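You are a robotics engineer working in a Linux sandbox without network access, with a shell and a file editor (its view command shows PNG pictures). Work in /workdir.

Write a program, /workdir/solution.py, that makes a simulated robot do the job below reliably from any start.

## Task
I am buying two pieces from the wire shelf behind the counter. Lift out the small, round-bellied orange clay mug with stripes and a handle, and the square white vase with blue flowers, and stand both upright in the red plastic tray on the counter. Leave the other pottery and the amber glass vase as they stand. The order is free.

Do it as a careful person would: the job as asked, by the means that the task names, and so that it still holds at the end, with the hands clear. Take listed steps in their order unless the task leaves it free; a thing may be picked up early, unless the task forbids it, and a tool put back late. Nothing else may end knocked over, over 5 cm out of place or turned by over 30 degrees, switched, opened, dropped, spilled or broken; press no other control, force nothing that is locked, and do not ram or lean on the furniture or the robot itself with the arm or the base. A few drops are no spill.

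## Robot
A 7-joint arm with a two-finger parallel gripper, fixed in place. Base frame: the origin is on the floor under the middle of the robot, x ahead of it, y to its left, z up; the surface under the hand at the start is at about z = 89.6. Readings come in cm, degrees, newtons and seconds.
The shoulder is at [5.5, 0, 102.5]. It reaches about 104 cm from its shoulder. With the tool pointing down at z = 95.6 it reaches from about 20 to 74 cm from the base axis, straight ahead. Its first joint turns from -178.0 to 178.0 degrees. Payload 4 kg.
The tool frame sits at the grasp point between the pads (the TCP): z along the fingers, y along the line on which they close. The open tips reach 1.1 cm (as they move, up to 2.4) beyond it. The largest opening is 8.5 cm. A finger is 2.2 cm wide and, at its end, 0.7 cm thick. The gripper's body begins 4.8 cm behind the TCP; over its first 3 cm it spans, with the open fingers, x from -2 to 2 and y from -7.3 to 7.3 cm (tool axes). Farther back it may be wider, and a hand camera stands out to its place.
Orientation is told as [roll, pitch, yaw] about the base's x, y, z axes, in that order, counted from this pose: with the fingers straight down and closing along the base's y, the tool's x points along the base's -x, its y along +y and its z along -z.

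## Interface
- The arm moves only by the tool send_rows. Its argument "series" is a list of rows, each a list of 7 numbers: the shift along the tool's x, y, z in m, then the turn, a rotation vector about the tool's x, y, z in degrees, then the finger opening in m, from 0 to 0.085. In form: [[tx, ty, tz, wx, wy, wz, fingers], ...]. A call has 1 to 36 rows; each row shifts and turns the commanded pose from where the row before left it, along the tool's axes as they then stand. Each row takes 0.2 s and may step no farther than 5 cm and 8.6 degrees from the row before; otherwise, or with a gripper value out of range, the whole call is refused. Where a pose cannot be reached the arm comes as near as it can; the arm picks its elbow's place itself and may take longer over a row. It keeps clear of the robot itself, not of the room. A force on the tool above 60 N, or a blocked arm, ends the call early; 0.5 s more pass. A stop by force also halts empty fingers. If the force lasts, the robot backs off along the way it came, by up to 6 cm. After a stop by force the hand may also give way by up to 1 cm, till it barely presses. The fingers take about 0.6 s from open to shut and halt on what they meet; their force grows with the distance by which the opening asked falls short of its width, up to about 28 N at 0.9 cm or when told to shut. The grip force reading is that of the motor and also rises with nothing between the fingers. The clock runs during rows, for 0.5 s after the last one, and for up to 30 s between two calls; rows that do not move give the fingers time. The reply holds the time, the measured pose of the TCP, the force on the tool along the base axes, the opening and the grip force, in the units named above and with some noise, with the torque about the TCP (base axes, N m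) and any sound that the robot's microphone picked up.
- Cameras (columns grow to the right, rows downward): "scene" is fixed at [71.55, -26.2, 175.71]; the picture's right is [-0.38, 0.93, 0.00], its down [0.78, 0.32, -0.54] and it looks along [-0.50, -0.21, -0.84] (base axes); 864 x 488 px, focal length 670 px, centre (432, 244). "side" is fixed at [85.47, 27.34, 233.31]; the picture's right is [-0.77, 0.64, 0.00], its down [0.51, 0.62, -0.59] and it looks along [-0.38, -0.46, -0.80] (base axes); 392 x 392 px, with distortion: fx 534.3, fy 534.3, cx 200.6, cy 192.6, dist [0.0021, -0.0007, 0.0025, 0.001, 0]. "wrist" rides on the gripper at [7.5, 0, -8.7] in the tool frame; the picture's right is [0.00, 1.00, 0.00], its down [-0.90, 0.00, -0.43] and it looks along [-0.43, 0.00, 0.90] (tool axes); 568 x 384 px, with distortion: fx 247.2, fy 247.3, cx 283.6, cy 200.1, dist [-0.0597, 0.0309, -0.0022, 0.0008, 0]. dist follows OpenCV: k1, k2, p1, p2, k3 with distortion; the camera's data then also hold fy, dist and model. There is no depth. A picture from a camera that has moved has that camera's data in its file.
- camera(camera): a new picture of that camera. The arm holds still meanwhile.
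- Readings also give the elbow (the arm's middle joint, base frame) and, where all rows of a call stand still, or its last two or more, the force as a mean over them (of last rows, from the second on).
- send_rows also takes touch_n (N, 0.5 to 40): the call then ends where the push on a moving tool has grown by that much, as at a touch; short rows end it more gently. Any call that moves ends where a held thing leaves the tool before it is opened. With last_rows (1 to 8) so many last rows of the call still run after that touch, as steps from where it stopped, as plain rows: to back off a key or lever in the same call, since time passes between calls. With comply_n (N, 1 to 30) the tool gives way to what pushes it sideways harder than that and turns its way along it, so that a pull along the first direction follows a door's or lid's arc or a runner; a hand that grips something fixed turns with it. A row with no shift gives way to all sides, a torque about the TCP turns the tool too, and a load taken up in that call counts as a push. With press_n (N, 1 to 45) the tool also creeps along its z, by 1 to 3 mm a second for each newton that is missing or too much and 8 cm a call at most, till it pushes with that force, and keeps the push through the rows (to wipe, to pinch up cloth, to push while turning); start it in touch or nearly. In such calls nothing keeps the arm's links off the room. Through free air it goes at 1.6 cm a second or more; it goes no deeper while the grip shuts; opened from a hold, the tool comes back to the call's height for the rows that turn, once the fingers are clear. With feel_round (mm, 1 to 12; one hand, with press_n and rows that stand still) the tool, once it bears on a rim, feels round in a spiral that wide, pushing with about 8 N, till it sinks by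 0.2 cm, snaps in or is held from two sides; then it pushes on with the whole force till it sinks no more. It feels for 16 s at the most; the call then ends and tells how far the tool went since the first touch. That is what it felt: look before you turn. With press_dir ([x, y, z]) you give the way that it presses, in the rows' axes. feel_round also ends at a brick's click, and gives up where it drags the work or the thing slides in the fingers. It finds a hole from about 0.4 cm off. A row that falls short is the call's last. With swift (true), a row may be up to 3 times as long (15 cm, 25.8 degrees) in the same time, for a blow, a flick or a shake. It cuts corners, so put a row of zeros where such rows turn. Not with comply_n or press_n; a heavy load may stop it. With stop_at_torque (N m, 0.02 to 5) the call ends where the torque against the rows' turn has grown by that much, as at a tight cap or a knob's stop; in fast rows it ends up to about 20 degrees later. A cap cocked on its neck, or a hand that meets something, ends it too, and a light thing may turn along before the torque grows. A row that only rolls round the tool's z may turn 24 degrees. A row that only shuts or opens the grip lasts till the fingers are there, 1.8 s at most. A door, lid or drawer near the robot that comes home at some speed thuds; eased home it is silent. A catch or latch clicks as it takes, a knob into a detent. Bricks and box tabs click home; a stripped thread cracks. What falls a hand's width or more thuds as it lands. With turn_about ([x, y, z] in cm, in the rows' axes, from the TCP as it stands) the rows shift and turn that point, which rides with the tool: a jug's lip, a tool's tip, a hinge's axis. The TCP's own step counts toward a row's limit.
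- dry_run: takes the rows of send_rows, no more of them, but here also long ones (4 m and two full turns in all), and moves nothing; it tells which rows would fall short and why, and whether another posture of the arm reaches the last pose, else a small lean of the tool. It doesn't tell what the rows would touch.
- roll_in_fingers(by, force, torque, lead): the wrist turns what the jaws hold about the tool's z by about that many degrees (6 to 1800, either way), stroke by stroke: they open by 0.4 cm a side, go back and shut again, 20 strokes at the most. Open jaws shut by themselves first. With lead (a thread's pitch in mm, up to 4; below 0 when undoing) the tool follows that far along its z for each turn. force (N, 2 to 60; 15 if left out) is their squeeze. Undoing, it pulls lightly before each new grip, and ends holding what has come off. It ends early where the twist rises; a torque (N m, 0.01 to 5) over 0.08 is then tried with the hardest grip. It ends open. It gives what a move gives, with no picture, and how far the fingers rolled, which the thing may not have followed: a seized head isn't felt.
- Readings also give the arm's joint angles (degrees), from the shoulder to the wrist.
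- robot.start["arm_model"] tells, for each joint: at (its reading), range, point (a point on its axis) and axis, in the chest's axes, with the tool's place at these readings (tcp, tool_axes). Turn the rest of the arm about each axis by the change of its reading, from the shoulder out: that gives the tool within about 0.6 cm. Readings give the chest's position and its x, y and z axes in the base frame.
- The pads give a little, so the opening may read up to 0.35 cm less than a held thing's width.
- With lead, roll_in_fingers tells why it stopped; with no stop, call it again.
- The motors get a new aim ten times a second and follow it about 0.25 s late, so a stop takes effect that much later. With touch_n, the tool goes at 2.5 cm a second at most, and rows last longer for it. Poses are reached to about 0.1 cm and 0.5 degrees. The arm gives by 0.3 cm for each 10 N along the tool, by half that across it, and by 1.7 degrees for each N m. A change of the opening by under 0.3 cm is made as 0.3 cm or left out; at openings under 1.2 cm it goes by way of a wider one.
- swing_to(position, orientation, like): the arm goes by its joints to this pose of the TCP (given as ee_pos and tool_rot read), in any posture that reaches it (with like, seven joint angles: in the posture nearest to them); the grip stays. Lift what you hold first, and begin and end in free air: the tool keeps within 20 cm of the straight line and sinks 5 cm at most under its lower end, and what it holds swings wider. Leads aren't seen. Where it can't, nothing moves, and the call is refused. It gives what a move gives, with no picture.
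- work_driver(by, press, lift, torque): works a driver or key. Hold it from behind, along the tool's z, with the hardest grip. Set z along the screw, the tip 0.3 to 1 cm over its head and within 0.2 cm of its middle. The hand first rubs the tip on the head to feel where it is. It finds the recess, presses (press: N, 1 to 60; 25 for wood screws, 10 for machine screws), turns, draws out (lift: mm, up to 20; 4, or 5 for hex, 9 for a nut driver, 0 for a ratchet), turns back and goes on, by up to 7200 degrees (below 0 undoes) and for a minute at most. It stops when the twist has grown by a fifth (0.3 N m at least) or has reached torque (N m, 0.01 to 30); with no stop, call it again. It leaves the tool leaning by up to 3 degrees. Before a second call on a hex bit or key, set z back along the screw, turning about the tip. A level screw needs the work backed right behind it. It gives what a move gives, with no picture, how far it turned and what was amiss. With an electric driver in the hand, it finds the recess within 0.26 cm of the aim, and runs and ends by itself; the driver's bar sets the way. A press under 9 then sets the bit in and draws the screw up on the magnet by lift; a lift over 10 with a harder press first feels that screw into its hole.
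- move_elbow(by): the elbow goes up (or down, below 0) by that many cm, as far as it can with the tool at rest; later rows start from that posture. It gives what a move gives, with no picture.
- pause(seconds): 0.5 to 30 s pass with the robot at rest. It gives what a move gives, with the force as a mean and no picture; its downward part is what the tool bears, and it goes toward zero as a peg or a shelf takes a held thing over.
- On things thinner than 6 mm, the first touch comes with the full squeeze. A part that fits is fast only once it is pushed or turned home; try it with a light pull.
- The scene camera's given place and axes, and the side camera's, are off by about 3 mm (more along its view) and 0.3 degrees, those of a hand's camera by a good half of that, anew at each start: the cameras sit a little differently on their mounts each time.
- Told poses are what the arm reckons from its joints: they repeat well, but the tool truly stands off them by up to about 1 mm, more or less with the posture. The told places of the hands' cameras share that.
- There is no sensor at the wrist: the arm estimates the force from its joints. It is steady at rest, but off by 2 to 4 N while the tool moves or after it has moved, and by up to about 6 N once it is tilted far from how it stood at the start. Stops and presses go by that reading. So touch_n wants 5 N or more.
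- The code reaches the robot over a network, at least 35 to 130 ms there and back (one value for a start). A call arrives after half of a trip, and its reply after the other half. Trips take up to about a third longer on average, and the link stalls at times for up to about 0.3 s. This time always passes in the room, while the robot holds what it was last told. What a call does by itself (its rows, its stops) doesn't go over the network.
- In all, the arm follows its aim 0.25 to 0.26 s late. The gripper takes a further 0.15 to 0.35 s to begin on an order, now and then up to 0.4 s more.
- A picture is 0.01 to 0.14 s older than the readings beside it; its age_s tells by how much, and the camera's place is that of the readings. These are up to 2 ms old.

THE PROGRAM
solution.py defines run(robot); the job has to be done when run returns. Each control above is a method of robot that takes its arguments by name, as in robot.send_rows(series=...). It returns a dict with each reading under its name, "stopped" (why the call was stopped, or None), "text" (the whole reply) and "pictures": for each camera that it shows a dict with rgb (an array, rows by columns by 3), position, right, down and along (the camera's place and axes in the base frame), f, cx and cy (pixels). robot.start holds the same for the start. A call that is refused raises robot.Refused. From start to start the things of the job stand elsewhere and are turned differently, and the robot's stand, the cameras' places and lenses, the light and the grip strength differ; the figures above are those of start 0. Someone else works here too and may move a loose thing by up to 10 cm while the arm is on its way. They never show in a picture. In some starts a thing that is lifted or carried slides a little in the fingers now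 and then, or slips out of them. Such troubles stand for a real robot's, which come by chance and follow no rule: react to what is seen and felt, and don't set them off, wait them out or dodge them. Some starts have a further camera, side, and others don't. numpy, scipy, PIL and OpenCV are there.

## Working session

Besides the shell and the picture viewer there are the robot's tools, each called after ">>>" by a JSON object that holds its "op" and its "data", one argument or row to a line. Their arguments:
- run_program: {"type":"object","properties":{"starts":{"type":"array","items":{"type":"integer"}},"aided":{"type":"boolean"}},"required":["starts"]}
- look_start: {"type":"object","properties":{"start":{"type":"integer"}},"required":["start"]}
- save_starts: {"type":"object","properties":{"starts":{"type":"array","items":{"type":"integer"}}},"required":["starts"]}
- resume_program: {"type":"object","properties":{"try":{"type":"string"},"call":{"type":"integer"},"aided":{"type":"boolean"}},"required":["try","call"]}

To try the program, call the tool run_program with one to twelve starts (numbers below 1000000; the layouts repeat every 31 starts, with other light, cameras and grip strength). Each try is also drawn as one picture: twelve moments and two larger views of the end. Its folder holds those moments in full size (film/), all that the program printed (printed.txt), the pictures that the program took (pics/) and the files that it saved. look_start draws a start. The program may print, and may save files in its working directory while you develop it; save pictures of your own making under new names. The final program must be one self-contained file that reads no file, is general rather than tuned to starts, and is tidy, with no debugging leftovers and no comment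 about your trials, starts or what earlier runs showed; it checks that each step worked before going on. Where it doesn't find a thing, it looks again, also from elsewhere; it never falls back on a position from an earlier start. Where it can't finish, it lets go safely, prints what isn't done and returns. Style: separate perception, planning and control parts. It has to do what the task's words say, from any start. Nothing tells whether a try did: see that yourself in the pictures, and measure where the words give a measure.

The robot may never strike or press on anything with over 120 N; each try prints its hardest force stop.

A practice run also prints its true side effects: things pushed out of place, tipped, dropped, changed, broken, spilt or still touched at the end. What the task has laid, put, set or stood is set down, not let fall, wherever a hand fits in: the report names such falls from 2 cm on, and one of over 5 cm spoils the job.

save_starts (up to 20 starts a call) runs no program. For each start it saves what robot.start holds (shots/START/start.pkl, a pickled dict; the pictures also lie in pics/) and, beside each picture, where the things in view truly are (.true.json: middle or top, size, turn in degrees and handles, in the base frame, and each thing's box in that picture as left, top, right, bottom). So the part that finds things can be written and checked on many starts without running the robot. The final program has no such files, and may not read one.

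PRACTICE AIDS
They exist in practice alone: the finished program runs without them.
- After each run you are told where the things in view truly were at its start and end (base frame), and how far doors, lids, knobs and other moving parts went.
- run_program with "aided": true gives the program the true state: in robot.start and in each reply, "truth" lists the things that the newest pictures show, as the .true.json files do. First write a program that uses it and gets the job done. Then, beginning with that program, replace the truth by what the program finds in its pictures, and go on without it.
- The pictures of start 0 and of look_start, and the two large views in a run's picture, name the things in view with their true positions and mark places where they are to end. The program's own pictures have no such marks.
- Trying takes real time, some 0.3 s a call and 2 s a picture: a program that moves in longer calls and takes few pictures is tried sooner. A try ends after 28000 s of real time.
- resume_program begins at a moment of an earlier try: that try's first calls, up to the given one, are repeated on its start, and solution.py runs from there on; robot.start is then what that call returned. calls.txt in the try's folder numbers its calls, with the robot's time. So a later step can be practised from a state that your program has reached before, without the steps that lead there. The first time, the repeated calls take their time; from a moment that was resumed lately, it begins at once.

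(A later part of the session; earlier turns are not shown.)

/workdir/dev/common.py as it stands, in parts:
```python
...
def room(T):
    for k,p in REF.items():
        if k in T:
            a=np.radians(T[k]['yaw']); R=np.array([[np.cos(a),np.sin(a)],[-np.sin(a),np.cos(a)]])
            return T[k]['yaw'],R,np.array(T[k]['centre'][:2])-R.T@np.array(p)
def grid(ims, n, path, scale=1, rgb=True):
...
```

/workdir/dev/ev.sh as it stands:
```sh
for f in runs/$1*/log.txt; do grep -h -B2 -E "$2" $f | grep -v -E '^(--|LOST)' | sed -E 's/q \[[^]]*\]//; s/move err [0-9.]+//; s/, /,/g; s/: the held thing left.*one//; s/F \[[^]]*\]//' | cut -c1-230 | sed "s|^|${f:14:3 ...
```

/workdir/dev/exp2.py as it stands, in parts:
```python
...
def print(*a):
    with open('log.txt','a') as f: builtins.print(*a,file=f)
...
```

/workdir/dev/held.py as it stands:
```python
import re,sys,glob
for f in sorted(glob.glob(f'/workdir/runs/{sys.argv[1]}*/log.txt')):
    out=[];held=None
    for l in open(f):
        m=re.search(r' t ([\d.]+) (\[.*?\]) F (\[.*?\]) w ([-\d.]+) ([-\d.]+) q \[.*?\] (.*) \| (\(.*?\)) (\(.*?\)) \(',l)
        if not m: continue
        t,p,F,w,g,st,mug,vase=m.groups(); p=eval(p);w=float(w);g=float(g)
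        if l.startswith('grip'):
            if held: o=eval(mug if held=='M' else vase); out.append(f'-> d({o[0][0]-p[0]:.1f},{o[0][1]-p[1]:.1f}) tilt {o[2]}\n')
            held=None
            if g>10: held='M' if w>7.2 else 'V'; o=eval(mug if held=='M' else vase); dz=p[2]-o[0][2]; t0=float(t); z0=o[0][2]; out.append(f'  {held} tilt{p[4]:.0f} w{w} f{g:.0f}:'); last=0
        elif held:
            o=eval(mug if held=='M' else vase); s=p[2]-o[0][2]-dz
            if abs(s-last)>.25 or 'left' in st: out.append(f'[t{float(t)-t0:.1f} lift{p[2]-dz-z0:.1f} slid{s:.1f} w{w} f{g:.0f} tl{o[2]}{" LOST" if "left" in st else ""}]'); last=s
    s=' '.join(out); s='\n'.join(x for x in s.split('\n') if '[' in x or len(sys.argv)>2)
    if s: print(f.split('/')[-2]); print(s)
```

>>> {"op": "run_program", "data": {
  "starts": [12,14,35,47,15,16],
  "aided": true
}}

```text
start 12: the program ran to its end; ended at 119 s after 87 calls; force stops 0; side effects: none; picture: runs/007_start12/film.png
truly, at the start (base frame, cm): striped clay mug middle [27.5, 63.4, 93.5], turned -55.0 degrees; red tray top [29.6, 26.3, 89.7], turned -16.0 degrees; square flowered vase middle [51.5, 67.7, 97.9], turned -30.0 degrees; plastic serving tray middle [29.6, 26.3, 91.1], turned -16.0 degrees; sugar bowl lid middle [54.4, 53.1, 98.8], turned -46.0 degrees; sugar bowl middle [54.4, 53.1, 93.5], turned -46.0 degrees; stacked dinner plate middle [64.3, 34.6, 148.5], turned -46.0 degrees; stacked dinner plate middle [64.3, 34.6, 149.2], turned -46.0 degrees; stacked dinner plate middle [64.3, 34.6, 149.8], turned -46.0 degrees; stacked dinner plate middle [64.3, 34.6, 150.5], turned -46.0 degrees
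truly, at the end (base frame, cm): striped clay mug middle [22.1, 27.4, 93.9], turned -50.0 degrees; red tray top [29.6, 26.3, 89.7], turned -16.0 degrees; square flowered vase middle [36.4, 24.5, 98.3], turned 0.0 degrees; plastic serving tray middle [29.6, 26.3, 91.1], turned -16.0 degrees; sugar bowl lid middle [54.4, 53.1, 98.8], turned -46.0 degrees; amber glass vase middle [13.3, 55.5, 98.3], turned -46.0 degrees; stacked dinner plate middle [64.3, 34.6, 148.5], turned -46.0 degrees; sugar bowl middle [54.4, 53.1, 93.5], turned -46.0 degrees; stacked dinner plate middle [64.3, 34.6, 149.2], turned -46.0 degrees; stacked dinner plate middle [64.3, 34.6, 149.8], turned -46.0 degrees; stacked dinner plate middle [64.3, 34.6, 150.5], turned -46.0 degrees

start 14: the program ran to its end; ended at 104 s after 85 calls; force stops 0; side effects: none; picture: runs/007_start14/film.png
truly, at the start (base frame, cm): striped clay mug middle [16.1, 60.9, 94.7], turned -38.0 degrees; red tray top [24.6, 26.5, 90.9], turned 33.0 degrees; square flowered vase middle [46.2, 65.2, 99.2], turned -24.0 degrees; amber glass vase middle [9.5, 48.9, 99.7], turned -40.0 degrees; plastic serving tray middle [24.6, 26.5, 92.2], turned 33.0 degrees
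truly, at the end (base frame, cm): striped clay mug middle [20.1, 22.4, 95.1], turned -39.0 degrees; red tray top [24.6, 26.5, 90.9], turned 33.0 degrees; square flowered vase middle [29.9, 30.0, 99.6], turned 20.0 degrees; plastic serving tray middle [24.6, 26.5, 92.2], turned 33.0 degrees; amber glass vase middle [9.5, 48.9, 99.7], turned -40.0 degrees; sugar bowl lid middle [50.7, 50.9, 100.2], turned -40.0 degrees; sugar bowl middle [50.7, 50.9, 94.9], turned -40.0 degrees

start 35: the program ran to its end; ended at 155 s after 111 calls; force stops 0; side effects: clay mug tipped; striped clay mug was let fall 4 cm into its place; picture: runs/007_start35/film.png
truly, at the start (base frame, cm): striped clay mug middle [34.4, 46.8, 94.1], turned 49.0 degrees; red tray top [40.0, 13.2, 90.3], turned 131.0 degrees; square flowered vase middle [52.7, 62.5, 98.2], turned -32.0 degrees; amber glass vase middle [14.0, 51.7, 98.7], turned -48.0 degrees; plastic serving tray middle [40.0, 13.2, 91.6], turned 131.0 degrees; sugar bowl lid middle [55.0, 47.7, 99.7], turned -48.0 degrees; sugar bowl middle [55.0, 47.7, 94.3], turned -48.0 degrees
truly, at the end (base frame, cm): striped clay mug middle [45.3, 45.3, 94.3], turned 57.0 degrees; red tray top [40.0, 13.2, 90.3], turned 131.0 degrees; square flowered vase middle [44.1, 8.0, 98.6], turned 5.0 degrees; plastic serving tray middle [40.0, 13.2, 91.6], turned 131.0 degrees; sugar bowl lid middle [55.1, 47.7, 99.7], turned -48.0 degrees; amber glass vase middle [14.0, 51.7, 98.7], turned -48.0 degrees; sugar bowl middle [55.1, 47.7, 94.3], turned -48.0 degrees; stacked dinner plate middle [64.2, 28.9, 149.2], turned -48.0 degrees; stacked dinner plate middle [64.2, 28.9, 149.9], turned -48.0 degrees

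start 47: the program ran to its end; ended at 129 s after 102 calls; force stops 0; side effects: clay mug tipped; striped clay mug was let fall 5 cm into its place; picture: runs/007_start47/film.png
truly, at the start (base frame, cm): striped clay mug middle [19.7, 57.6, 93.4], turned -125.0 degrees; red tray top [30.5, 23.2, 89.6], turned -46.0 degrees; square flowered vase middle [46.7, 64.0, 97.7], turned -27.0 degrees; plastic serving tray middle [30.5, 23.2, 90.9], turned -46.0 degrees; stacked dinner plate middle [60.8, 31.5, 148.4], turned -43.0 degrees; stacked dinner plate middle [60.8, 31.5, 149.1], turned -43.0 degrees; stacked dinner plate middle [60.8, 31.5, 149.8], turned -43.0 degrees; stacked dinner plate middle [60.8, 31.5, 150.4], turned -43.0 degrees
truly, at the end (base frame, cm): striped clay mug middle [15.2, 54.5, 92.9], turned -125.0 degrees; red tray top [30.5, 23.2, 89.6], turned -46.0 degrees; square flowered vase middle [34.8, 18.8, 98.1], turned 0.0 degrees; plastic serving tray middle [30.5, 23.2, 90.9], turned -46.0 degrees; amber glass vase middle [8.9, 50.2, 98.2], turned -44.0 degrees; sugar bowl lid middle [50.2, 49.5, 99.2], turned -43.0 degrees; sugar bowl middle [50.2, 49.5, 93.7], turned -43.0 degrees; stacked dinner plate middle [60.8, 31.5, 148.4], turned -43.0 degrees; stacked dinner plate middle [60.8, 31.5, 149.1], turned -43.0 degrees

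start 15: the program ran to its end; ended at 239 s after 144 calls; force stops 0; side effects: square flowered vase was let fall 3 cm into its place; picture: runs/007_start15/film.png
truly, at the start (base frame, cm): striped clay mug middle [14.1, 61.3, 93.6], turned -133.0 degrees; red tray top [25.4, 20.2, 89.8], turned -83.0 degrees; square flowered vase middle [44.6, 65.0, 97.8], turned -27.0 degrees; amber glass vase middle [7.0, 50.7, 98.3], turned -43.0 degrees; plastic serving tray middle [25.4, 20.2, 91.1], turned -83.0 degrees; sugar bowl lid middle [48.3, 50.6, 98.9], turned -43.0 degrees; sugar bowl middle [48.3, 50.6, 93.7], turned -43.0 degrees; tureen lid middle [32.2, 74.4, 106.5], turned 3.0 degrees; flowered tureen middle [32.3, 74.3, 96.8], turned 2.0 degrees; small apple canister lid middle [22.8, 55.6, 74.9], turned -43.0 degrees
truly, at the end (base frame, cm): striped clay mug middle [25.9, 13.5, 94.0], turned -102.0 degrees; red tray top [25.4, 20.2, 89.8], turned -83.0 degrees; square flowered vase middle [36.9, 61.6, 98.2], turned -54.0 degrees; plastic serving tray middle [25.4, 20.2, 91.1], turned -83.0 degrees; sugar bowl lid middle [48.3, 50.6, 98.9], turned -43.0 degrees; amber glass vase middle [7.4, 51.1, 98.3], turned -44.0 degrees; sugar bowl middle [48.3, 50.6, 93.7], turned -43.0 degrees

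start 16: the program ran to its end; ended at 111 s after 87 calls; force stops 0; side effects: none; picture: runs/007_start16/film.png
truly, at the start (base frame, cm): striped clay mug middle [19.7, 57.6, 93.4], turned -125.0 degrees; red tray top [30.5, 23.2, 89.6], turned -46.0 degrees; square flowered vase middle [46.7, 64.0, 97.7], turned -27.0 degrees; plastic serving tray middle [30.5, 23.2, 90.9], turned -46.0 degrees; stacked side plate middle [74.9, 13.5, 91.7], turned -43.0 degrees; stacked side plate middle [74.9, 13.5, 91.0], turned -43.0 degrees; stacked side plate middle [74.9, 13.5, 90.3], turned -43.0 degrees; sugar bowl lid middle [50.2, 49.5, 99.2], turned -43.0 degrees; sugar bowl middle [50.2, 49.5, 93.7], turned -43.0 degrees
truly, at the end (base frame, cm): striped clay mug middle [25.6, 27.0, 93.8], turned -123.0 degrees; red tray top [30.5, 23.2, 89.6], turned -46.0 degrees; square flowered vase middle [34.9, 18.7, 98.1], turned 0.0 degrees; plastic serving tray middle [30.5, 23.2, 90.9], turned -46.0 degrees; amber glass vase middle [8.9, 50.3, 98.2], turned -43.0 degrees; sugar bowl lid middle [50.2, 49.5, 99.2], turned -43.0 degrees; sugar bowl middle [50.2, 49.5, 93.7], turned -43.0 degrees; stacked dinner plate middle [60.8, 31.5, 148.4], turned -43.0 degrees; stacked dinner plate middle [60.8, 31.5, 149.1], turned -43.0 degrees
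```

```bash
cd /workdir; python dev/held.py 007 all; echo ------; python dev/held.py 00[456]
```

```text
007_start12
  M tilt10 w7.52 f36: [t7.3 lift5.3 slid0.6 w7.41 f31 tl8] -> d(0.5,-0.8) tilt 4
   V tilt90 w3.57 f44: -> d(-0.6,0.4) tilt 0

007_start14
  M tilt-30 w7.58 f39: [t11.4 lift5.4 slid0.4 w7.47 f42 tl3] -> d(1.1,-0.1) tilt 0
   V tilt90 w3.63 f44: -> d(-0.5,0.3) tilt 0

007_start15
  M tilt-5 w7.63 f24: [t2.1 lift4.3 slid4.3 w6.65 f0 tl0 LOST] -> d(0.1,0.0) tilt 0
   M tilt50 w7.63 f25: -> d(0.3,-0.7) tilt 0
   V tilt90 w3.53 f26: -> d(-0.9,0.0) tilt 2
   V tilt90 w3.39 f26: -> d(-4.0,1.5) tilt 24

007_start16
  M tilt5 w7.56 f34: -> d(0.1,-0.8) tilt 0
   V tilt90 w3.52 f40: -> d(-0.4,0.4) tilt 0

007_start35
  M tilt15 w7.49 f38: [t3.3 lift5.2 slid5.0 w6.63 f0 tl63 LOST] -> d(0.4,6.6) tilt 63
   V tilt90 w3.33 f39: [t2.2 lift4.1 slid4.1 w2.24 f0 tl0 LOST] -> d(-0.1,0.7) tilt 0
   V tilt90 w3.2 f36: -> d(-0.1,0.1) tilt 0

007_start47
  M tilt0 w7.6 f34: [t2.7 lift5.0 slid4.7 w6.4 f0 tl6 LOST] -> d(-0.1,-0.7) tilt 0
   M tilt5 w7.48 f31: [t5.1 lift5.2 slid5.1 w6.59 f0 tl96 LOST] -> d(-10.6,-4.2) tilt 97
   V tilt90 w3.53 f39: -> d(-0.5,0.4) tilt 0

------
005_start12
  M tilt15 w7.52 f43: [t11.2 lift1.7 slid0.3 w7.49 f42 tl3] -> d(0.5,-0.4) tilt 0
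   V tilt50 w3.61 f43: [t3.9 lift2.6 slid2.6 w0.0 f35 tl0 LOST] -> d(2.9,2.3) tilt 0
005_start14
  M tilt-30 w7.58 f44: [t2.0 lift2.1 slid2.0 w7.55 f43 tl0] [t5.5 lift3.5 slid3.5 w2.41 f0 tl0 LOST] -> d(-1.0,0.3) tilt 0
   M tilt15 w7.58 f44: [t5.9 lift5.0 slid0.4 w7.47 f39 tl3] -> d(0.7,-0.2) tilt 0
   V tilt50 w3.66 f43: [t2.0 lift2.7 slid2.6 w0.0 f35 tl2 LOST] -> d(-0.6,0.2) tilt 0
005_start15
  M tilt-5 w7.63 f26: [t6.4 lift2.8 slid2.0 w0.59 f26 tl17 LOST] -> d(0.1,-1.8) tilt 0
   M tilt10 w7.56 f25: [t3.4 lift5.1 slid5.0 w2.73 f1 tl2 LOST] -> d(-2.8,0.0) tilt 12
   M tilt10 w7.56 f26: [t8.3 lift5.1 slid0.4 w7.46 f24 tl13] -> d(0.6,0.1) tilt 6
005_start16
  M tilt40 w7.64 f40: [t4.0 lift2.7 slid2.8 w0.0 f32 tl0 LOST] -> d(-2.2,3.5) tilt 0
005_start9
  M tilt10 w7.49 f24: [t3.6 lift2.2 slid0.3 w7.49 f24 tl1] [t13.1 lift1.6 slid0.6 w7.45 f24 tl5] -> d(0.4,-0.7) tilt 1
006_start12
   V tilt50 w3.61 f34: [t2.6 lift5.4 slid9.3 w2.74 f0 tl76 LOST] -> d(-4.7,10.8) tilt 87
006_start14
  M tilt-30 w7.58 f25: [t4.3 lift5.2 slid4.8 w6.92 f0 tl16 LOST] -> d(-2.3,0.4) tilt 2
   M tilt-10 w7.58 f26: [t2.5 lift5.2 slid1.7 w7.62 f28 tl0] -> d(0.5,0.3) tilt 0
006_start16
   V tilt45 w3.6 f39: [t7.2 lift5.3 slid0.3 w3.56 f39 tl0] -> d(-0.4,0.5) tilt 0
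006_start35
   V tilt45 w3.48 f39: [t2.7 lift5.1 slid1.8 w3.51 f37 tl0] [t8.6 lift5.2 slid5.2 w2.6 f0 tl0 LOST] -> d(-2.6,1.8) tilt 0
   V tilt30 w3.48 f38: [t2.5 lift5.3 slid5.3 w2.81 f0 tl0 LOST] -> d(0.1,0.5) tilt 0
006_start47
   V tilt45 w3.59 f38: [t2.8 lift5.2 slid1.9 w3.59 f37 tl1] [t8.6 lift5.4 slid5.1 w2.79 f0 tl5 LOST] -> d(-2.9,2.1) tilt 0
   V tilt30 w3.53 f30: [t2.1 lift3.8 slid3.8 w2.79 f0 tl0 LOST] -> d(0.2,0.4) tilt 0
```

View /workdir/runs/007_start15/film.png

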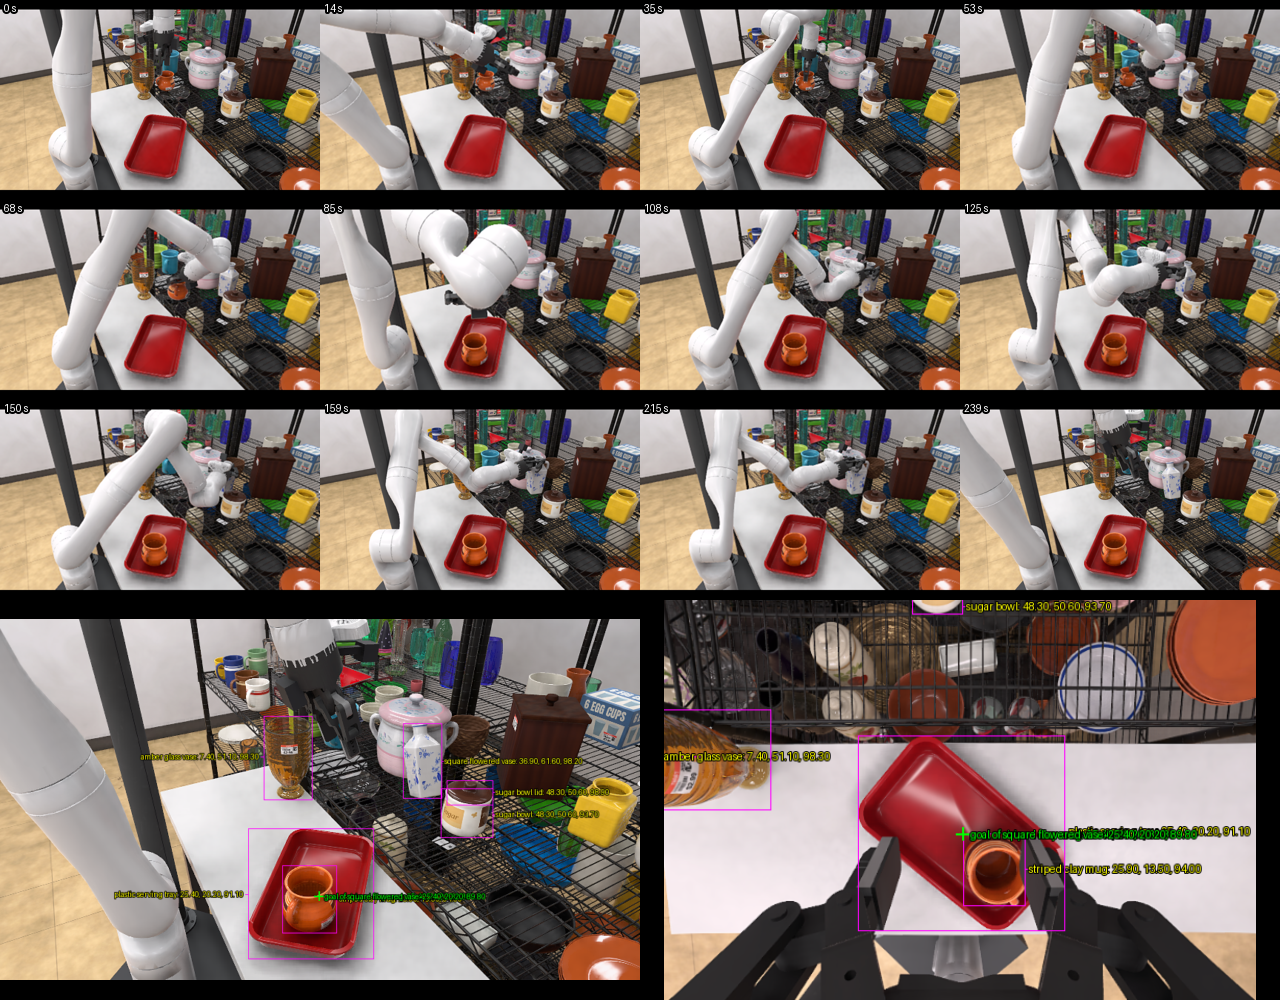

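```bash
cd /workdir; grep -n -E "LOST|grasp|grip|force|fell|short|block" runs/007_start15/log.txt | sed -E 's/move err [0-9.]+//; s/, /,/g' | cut -c1-330 | sed -n 8,50p
```

```text
38:striped clay mug grasp [-39.4  11.3   7.8 166.1  50. ] [ 1.4 12.6 12.7] place [  5.1 -18.7   8.2 158.3  50. ] [ 8.   3.2 24.5] carry [ 1.6  4.2 10.9  2.4  4.6] approach [ 1.4  6.6 11. ]
44:grip t 60.5 [-39.4,11.3,7.8,166.0,50.1] F [-0.9,0.1,-0.9] w 7.63 24.8 q [60,38,-9,88,-61,40,102] None | ([-39.0,10.7,4.2],-52.0,0) ([-16.1,31.0,8.4],16.0,0) ([0.4,-14.9,0.4],-40.0,None) []
52: t 79.7 [5.0,-18.7,8.2,158.4,50.3] F [-1.2,-1.3,-0.6] w 7.63 24.8 q [-2,17,15,127,-39,80,156] stopped in row 14: the force on the tool changed by as much as was asked; the commanded pose now lies on the row's line,as far along as the tool got | ([5.3,-19.4,4.6],-59.0,0) ([-16.1,31.0,8.4],16.0,0) ([0.4,-14.9,0.4],-40.0,None) [
53:grip t 81.3 [5.0,-18.7,8.2,158.4,50.3] F [-1.4,-0.9,-0.5] w 8.5 0.1 q [-2,17,15,127,-39,80,156] None | ([5.3,-19.4,4.6],-59.0,0) ([-16.1,31.0,8.4],16.0,0) ([0.4,-14.9,0.4],-40.0,None) []
57:square flowered vase grasp [-15.9  30.4  15.2 107.3  90. ] [ 1.4  5.7 10.6] place [ -4.7 -11.3  15.7  32.5  90. ] [ 6.8  3.5 13.5] carry [ 2.2  3.6 10.7  1. ] approach [ 1.6  1.4 10.6]
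63:grip t 109.8 [-15.9,30.5,15.3,107.4,90.1] F [-0.8,-0.2,-0.1] w 3.53 25.7 q [73,47,26,108,-170,66,156] None | ([5.3,-19.4,4.6],-59.0,0) ([-16.1,31.0,8.4],16.0,0) ([0.4,-14.9,0.4],-40.0,None) []
65: t 117.1 [-16.5,30.1,21.5,107.9,90.8] F [-0.8,3.0,-6.8] w 3.53 25.7 q [96,97,116,108,-173,76,61] stopped in row 1: the arm was blocked (forearm on something outside); the commanded pose is now the measured one | ([5.3,-19.4,4.6],-59.0,0) ([-16.8,30.8,14.6],17.0,2) ([0.4,-14.9,0.4],-40.0,None) []
66:LOST time: 117.1
69:ft_force: [-0.8,3.0,-6.8]
71:gripper_width: 3.53
72:grasp_force: 25.7
81:stopped in row 1: the arm was blocked (forearm on something outside); the commanded pose is now the measured one
82:grip t 118.8 [-16.6,30.1,21.7,108.4,91.3] F [-2.1,-0.4,-1.5] w 6.05 0.1 q [96,97,116,108,-174,77,61] None | ([5.3,-19.4,4.6],-59.0,0) ([-17.5,30.1,8.5],3.0,2) ([0.4,-14.9,0.4],-40.0,None) []
86:square flowered vase grasp [-17.3  29.9  15.2 123.6  90. ] [ 0.1  7.5 10.5] place [ -4.7 -11.3  15.7  32.5  90. ] [ 6.8  3.5 13.5] carry [ 1.2  3.6  9.6 -0.6] approach [ 1.   1.4 10.5]
92:grip t 149.6 [-17.3,29.9,15.4,123.3,90.0] F [0.3,-1.9,2.0] w 3.39 25.6 q [48,46,2,102,-143,65,161] None | ([5.3,-19.4,4.6],-59.0,0) ([-17.7,30.4,8.4],4.0,0) ([0.4,-14.9,0.4],-40.0,None) []
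110:grip t 226.3 [-15.4,21.8,20.5,98.2,90.0] F [-1.4,1.2,1.0] w 6.05 0.1 q [110,52,71,124,-176,61,130] None | ([5.3,-19.4,4.6],-59.0,0) ([-19.4,23.3,8.8],-11.0,24) ([0.4,-14.9,0.4],-40.0,None) []
```

```bash
cd /workdir; for s in 35 47; do echo == $s; grep -B4 -A3 -E "^LOST" runs/007_start$s/log.txt | grep -E '^(move|grip)' | sed -E 's/q \[[^]]*\]//; s/move err [0-9.]+//; s/, /,/g; s/: the held thing left.*one//' | cut -c1-250; done
```

```text
== 35
 t 40.9 [-7.7,6.5,11.7,98.3,14.7] F [-0.6,0.4,-0.8] w 8.53 0.0  None | ([-7.9,8.5,4.2],98.0,0) ([-15.2,31.2,8.3],16.0,0) ([12.9,-11.2,0.4],179.0,None) []
 t 43.2 [-7.8,7.7,7.7,98.2,15.4] F [0.2,1.2,-0.3] w 8.53 0.1  None | ([-7.9,8.5,4.2],98.0,0) ([-15.2,31.2,8.3],16.0,0) ([12.9,-11.2,0.4],179.0,None) []
grip t 45.5 [-7.8,7.7,7.8,98.2,15.4] F [-0.4,1.1,-0.7] w 7.49 38.2  None | ([-7.9,8.5,4.2],98.0,0) ([-15.2,31.2,8.3],16.0,0) ([12.9,-11.2,0.4],179.0,None) []
 t 48.8 [-7.8,7.6,13.0,98.6,14.8] F [1.2,1.0,-0.3] w 6.63 0.0  stopped in row 9) []
 t 75.0 [-15.0,26.6,15.0,91.1,89.7] F [-0.3,0.3,-1.3] w 6.03 0.0  None | ([-7.4,14.2,4.4],105.0,63) ([-15.2,31.2,8.3],16.0,0) ([12.9,-11.2,0.4],179.0,None) []
 t 77.3 [-15.2,30.6,15.1,91.1,89.8] F [-0.4,-0.3,-0.6] w 6.03 0.1  None | ([-7.4,14.2,4.4],105.0,63) ([-15.2,31.2,8.3],16.0,0) ([12.9,-11.2,0.4],179.0,None) []
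grip t 79.2 [-15.2,30.6,15.2,91.1,90.0] F [0.1,-0.7,1.6] w 3.33 38.6  None | ([-7.4,14.2,4.4],105.0,63) ([-15.2,31.2,8.3],17.0,0) ([12.9,-11.2,0.4],179.0,None) []
 t 81.4 [-15.1,30.5,19.3,91.5,90.1] F [-0.4,0.5,-1.8] w 2.24 0.1  stopped in row 8) []
== 47
 t 33.8 [-29.4,9.3,11.7,129.4,-0.2] F [1.0,0.0,-1.5] w 8.53 0.0  None | ([-29.3,8.4,4.2],-82.0,0) ([-13.9,31.5,8.5],16.0,0) ([2.1,-9.4,0.4],-3.0,None) []
 t 36.2 [-29.4,9.2,7.7,129.4,0.1] F [0.4,0.3,-0.3] w 8.53 0.0  None | ([-29.3,8.4,4.2],-82.0,0) ([-13.9,31.5,8.5],16.0,0) ([2.1,-9.4,0.4],-3.0,None) []
grip t 38.1 [-29.4,9.2,7.8,129.4,0.2] F [-0.6,-0.1,-0.1] w 7.6 34.3  None | ([-29.3,8.4,4.2],-82.0,0) ([-13.9,31.5,8.5],16.0,0) ([2.1,-9.4,0.4],-3.0,None) []
 t 40.8 [-29.3,9.3,12.8,129.5,-0.2] F [0.9,-0.8,-1.1] w 6.4 0.2  stopped in row 9) []
 t 61.0 [-29.5,9.5,7.6,124.6,5.0] F [0.3,1.2,-1.4] w 8.53 0.1  None | ([-29.4,8.6,4.2],-83.0,0) ([-13.9,31.5,8.5],16.0,0) ([2.1,-9.4,0.4],-3.0,None) []
grip t 62.8 [-29.5,9.5,7.7,124.6,5.0] F [-0.8,0.9,-0.6] w 7.48 31.1  None | ([-29.4,8.6,4.3],-83.0,0) ([-13.9,31.5,8.5],16.0,0) ([2.1,-9.4,0.4],-3.0,None) []
 t 65.4 [-29.4,9.4,13.0,124.2,4.9] F [0.7,0.0,-2.9] w 7.48 30.9  None | ([-29.3,8.6,9.5],-83.0,1) ([-13.9,31.5,8.5],16.0,0) ([2.1,-9.4,0.4],-3.0,None) []
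 t 67.9 [-19.8,7.3,12.9,123.3,5.0] F [0.9,1.5,-1.8] w 6.59 0.1  stopped in row 8) []
```

```bash
cd /workdir; cat > dev/look.py <<'E'
import sys,pickle; sys.path.insert(0,'/workdir/dev')
from common import *
S=pickle.load(open(f'/workdir/runs/{sys.argv[1]}/shots.pkl','rb'))
idx=eval(sys.argv[2]); print([(i,S[i][0],S[i][-1] if isinstance(S[i][-1],str) else '') for i in idx])
grid([S[i][1]['rgb'] for i in idx],int(sys.argv[3]),'/workdir/dev/v/a.png',float(sys.argv[4]) if len(sys.argv)>4 else 1)
E
python dev/look.py 005_start14 "[0,1,3,4,6,8,9,10,12]" 3; python -c "
import pickle
S=pickle.load(open('/workdir/runs/005_start14/shots.pkl','rb'))
print({k:v for k,v in S[1][1].items() if k!='rgb'}); print({k:v for k,v in S[2][1].items() if k!='rgb'}); print(S[4][3][:3]); print([s[-1] for s in S])"
```

```text
[(0, 'wrist', 'up'), (1, 'wrist', 'home'), (3, 'wrist', 'left'), (4, 'wrist', 'survey'), (6, 'wrist', 'survey'), (8, 'wrist', 'survey'), (9, 'wrist', 'survey'), (10, 'wrist', 'survey'), (12, 'wrist', 'pre striped clay mug')]
{'position': array([ 30.19,  28.82, 131.36]), 'right': array([ 7.644e-01, -6.448e-01, -7.000e-04]), 'down': array([-0.6416, -0.7607,  0.0988]), 'along': array([-0.0644, -0.0751, -0.9951]), 'f': 247.2, 'cx': 283.6, 'cy': 200.1, 'fy': 247.3, 'dist': array([-0.0597,  0.0309, -0.0022,  0.0008,  0.    ]), 'model': 'radial', 'age_s': 0.035}
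{'position': array([ 60.66, -21.82, 150.89]), 'right': array([0.8393, 0.5437, 0.    ]), 'down': array([ 0.2967, -0.4579, -0.838 ]), 'along': array([-0.4557,  0.7033, -0.5456]), 'f': 670.4, 'cx': 432.0, 'cy': 244.0, 'age_s': 0.042}
[{'name': 'striped clay mug', 'centre': [16.1, 60.9, 94.7], 'size': [10.4, 8.7, 8.4], 'yaw': -38.0, 'tilt': 0, 'foot_top_z': [90.5, 98.9]}, {'name': 'red tray', 'top': [24.6, 26.5, 90.9], 'size': [27.0, 14.4], 'yaw': 33.0}, {'name': 'square flowered vase', 'centre': [46.2, 65.2, 99.2], 'size': [6.9, 6.9, 17.5], 'yaw': -24.0, 'tilt': 0, 'foot_top_z': [90.5, 108.0]}]
['up', 'home', 'home', 'left', 'survey', 'survey', 'survey', 'survey', 'survey', 'survey', 'survey', 'home', 'pre striped clay mug', 'at striped clay mug', 'shut striped clay mug', 'shut', 'lift striped clay mug', 'carry striped clay mug', 'carry striped clay mug', 'lost', 'lost', 'lost', 'home', 'pre striped clay mug', 'at striped clay mug', 'shut striped clay mug', 'shut', 'lift striped clay mug', 'carry striped clay mug', 'carry striped clay mug', 'carry striped clay mug', 'over', 'down striped clay mug', 'off striped clay mug', 'home', 'pre square flowered vase', 'at square flowered vase', 'shut square flowered vase', 'shut', 'lift square flowered vase', 'lost', 'lost', 'lost', 'home', 'pre square flowered vase', 'at square flowered vase', 'shut square flowered vase', 'shut', 'lift square flowered vase', 'carry square flowered vase', 'carry square flowered vase', 'carry square flowered vase', 'carry square flowered vase', 'over', 'down square flowered vase', 'off square flowered vase', 'end']
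```

View /workdir/dev/v/a.png

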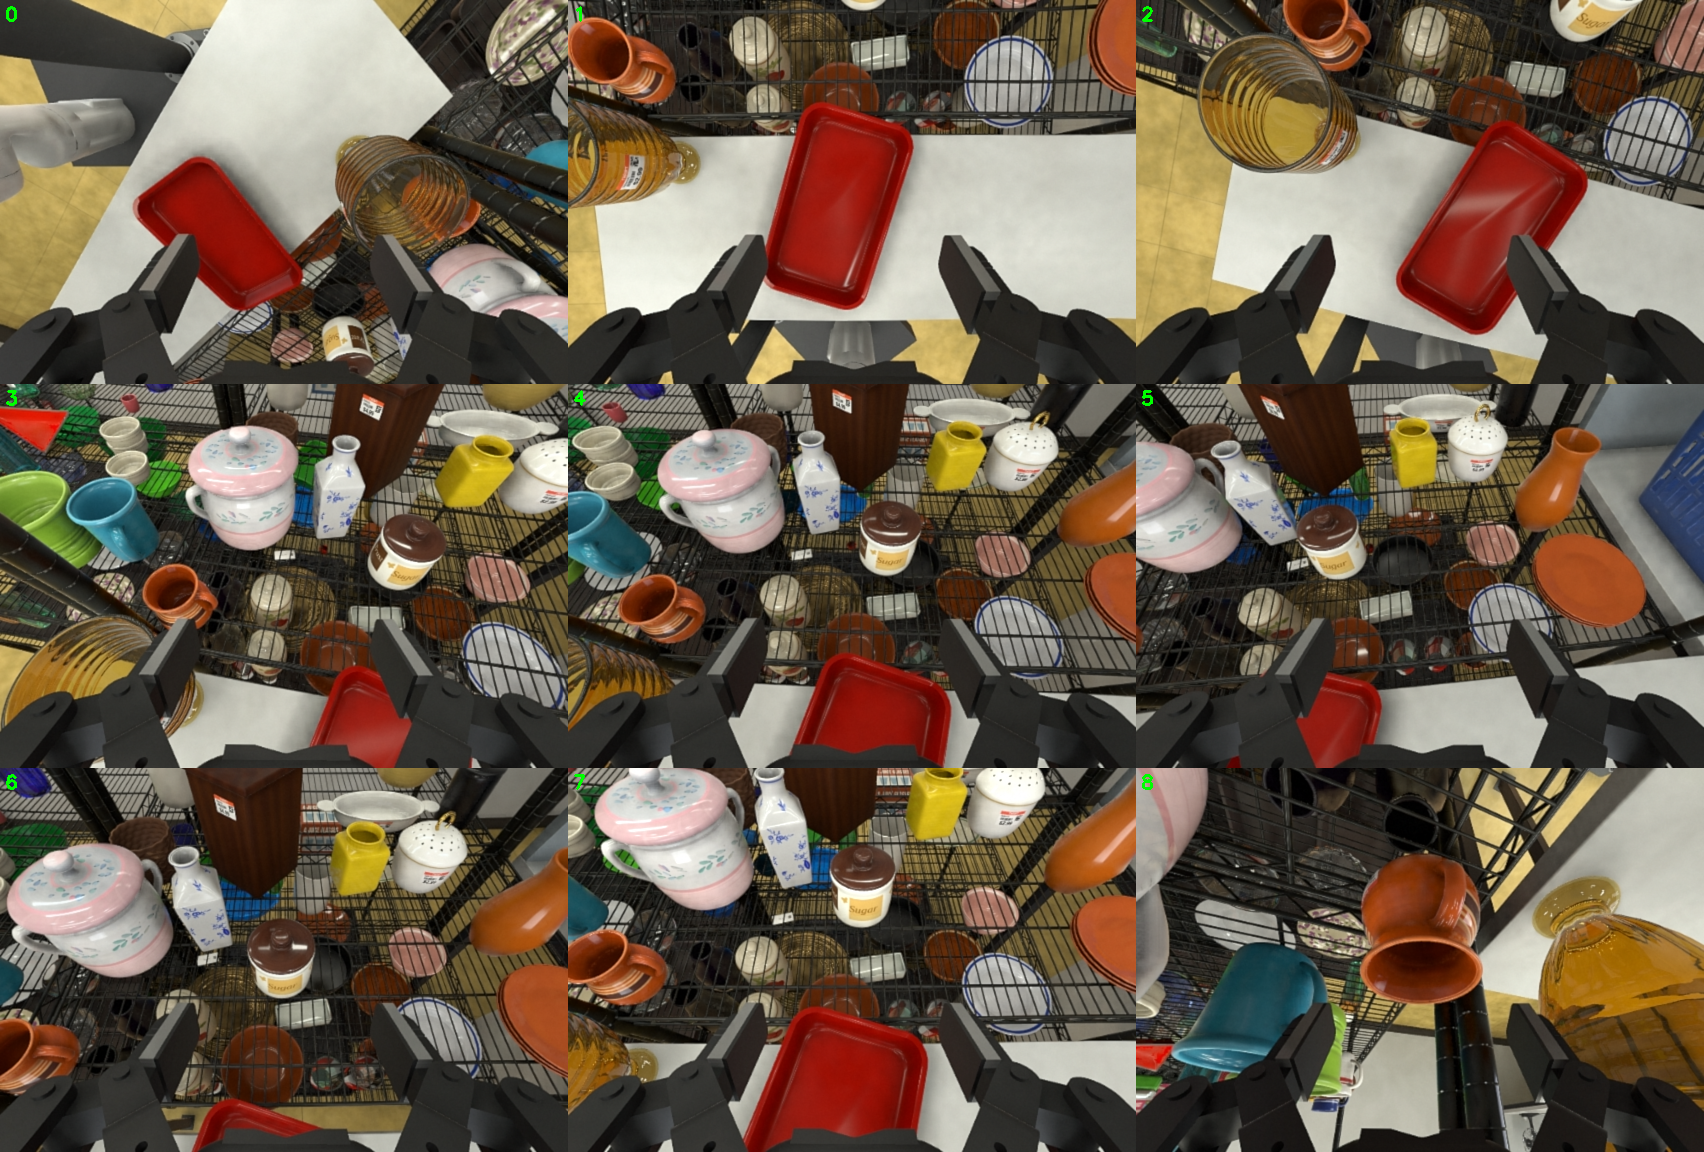

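```bash
cd /workdir; cat > dev/data.py <<'E'
import sys,pickle,glob; sys.path.insert(0,'/workdir/dev')
from common import *
MUGN, VASEN = 'striped clay mug', 'square flowered vase'
def runs(pat='00[4-6]'): return [d for d in sorted(glob.glob(f'/workdir/runs/{pat}_*')) if glob.glob(d+'/shots.pkl')]
def load(d):
    S=pickle.load(open(d+'/shots.pkl','rb')); T={}
    for s in S:
        for t in s[3] or []: T.setdefault(t['name'],t)
    return S,T
def true_frame(T):
    """yaw, origin of the counter frame"""
    yaw,R,o=room(T); u=(R@(np.array([5.5,0])-o))[0]
    return yaw,np.r_[o+R.T@np.array([u,-23]),T[VASEN]['foot_top_z'][0]],u
E
python - <<'E'
import sys; sys.path.insert(0,'/workdir/dev')
from data import *
ims=[]
for d in runs():
    S,T=load(d)
    if len(S)<8: continue
    im=S[1][1]['rgb']; m=im[150:230].reshape(-1,3); m=m[m.min(1)>=np.percentile(m.min(1),50)]
    print(d[-11:],np.median(m,0), np.median(im[365:380,250:320].reshape(-1,3),0), end=' | ')
    ims.append(S[5][1]['rgb'][:300,:460])
grid(ims[:24],4,'/workdir/dev/v/a.png',0.9)
E
```

```text
/004_start0 [207. 203. 224.] [40. 39. 44.] | /004_start1 [209. 204. 212.] [42. 39. 41.] | /004_start2 [213. 231. 231.] [45. 48. 47.] | /004_start4 [163. 187. 183.] [27. 31. 29.] | /004_start5 [172. 178. 165.] [32. 32. 29.] | /004_start6 [180. 195. 201.] [34. 35. 36.] | 005_start10 [230. 228. 216.] [35. 32. 28.] | 005_start11 [202. 201. 202.] [43. 42. 42.] | 005_start12 [195. 198. 185.] [114. 112. 104.] | 005_start13 [199. 202. 201.] [36. 36. 36.] | 005_start14 [209. 209. 198.] [40. 39. 35.] | 005_start15 [216. 202. 200.] [38. 34. 33.] | 005_start16 [196. 195. 185.] [155. 153. 145.] | 005_start19 [206. 190. 183.] [44. 40. 37.] | /005_start3 [213. 209. 218.] [36. 34. 34.] | /005_start7 [255. 255. 255.] [52. 49. 47.] | /005_start8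 [225. 255. 248.] [41. 47. 45.] | /005_start9 [181. 192. 191.] [42.5 45.  45. ] | 006_start12 [196. 198. 185.] [112.  111.  102.5] | 006_start14 [209. 209. 197.] [40. 39. 35.] | 006_start15 [217. 203. 201.] [38. 35. 34.] | 006_start16 [196. 195. 185.] [149.5 146.  140. ] | 006_start32 [171. 174. 184.] [28. 28. 29.] | 006_start35 [220. 220. 208.] [40. 38. 34.] | 006_start45 [194. 193. 187.] [42. 42. 41.] | 006_start46 [170. 180. 189.] [30. 32. 34.] | 006_start47 [236. 237. 251.] [49. 48. 52.] | 
```

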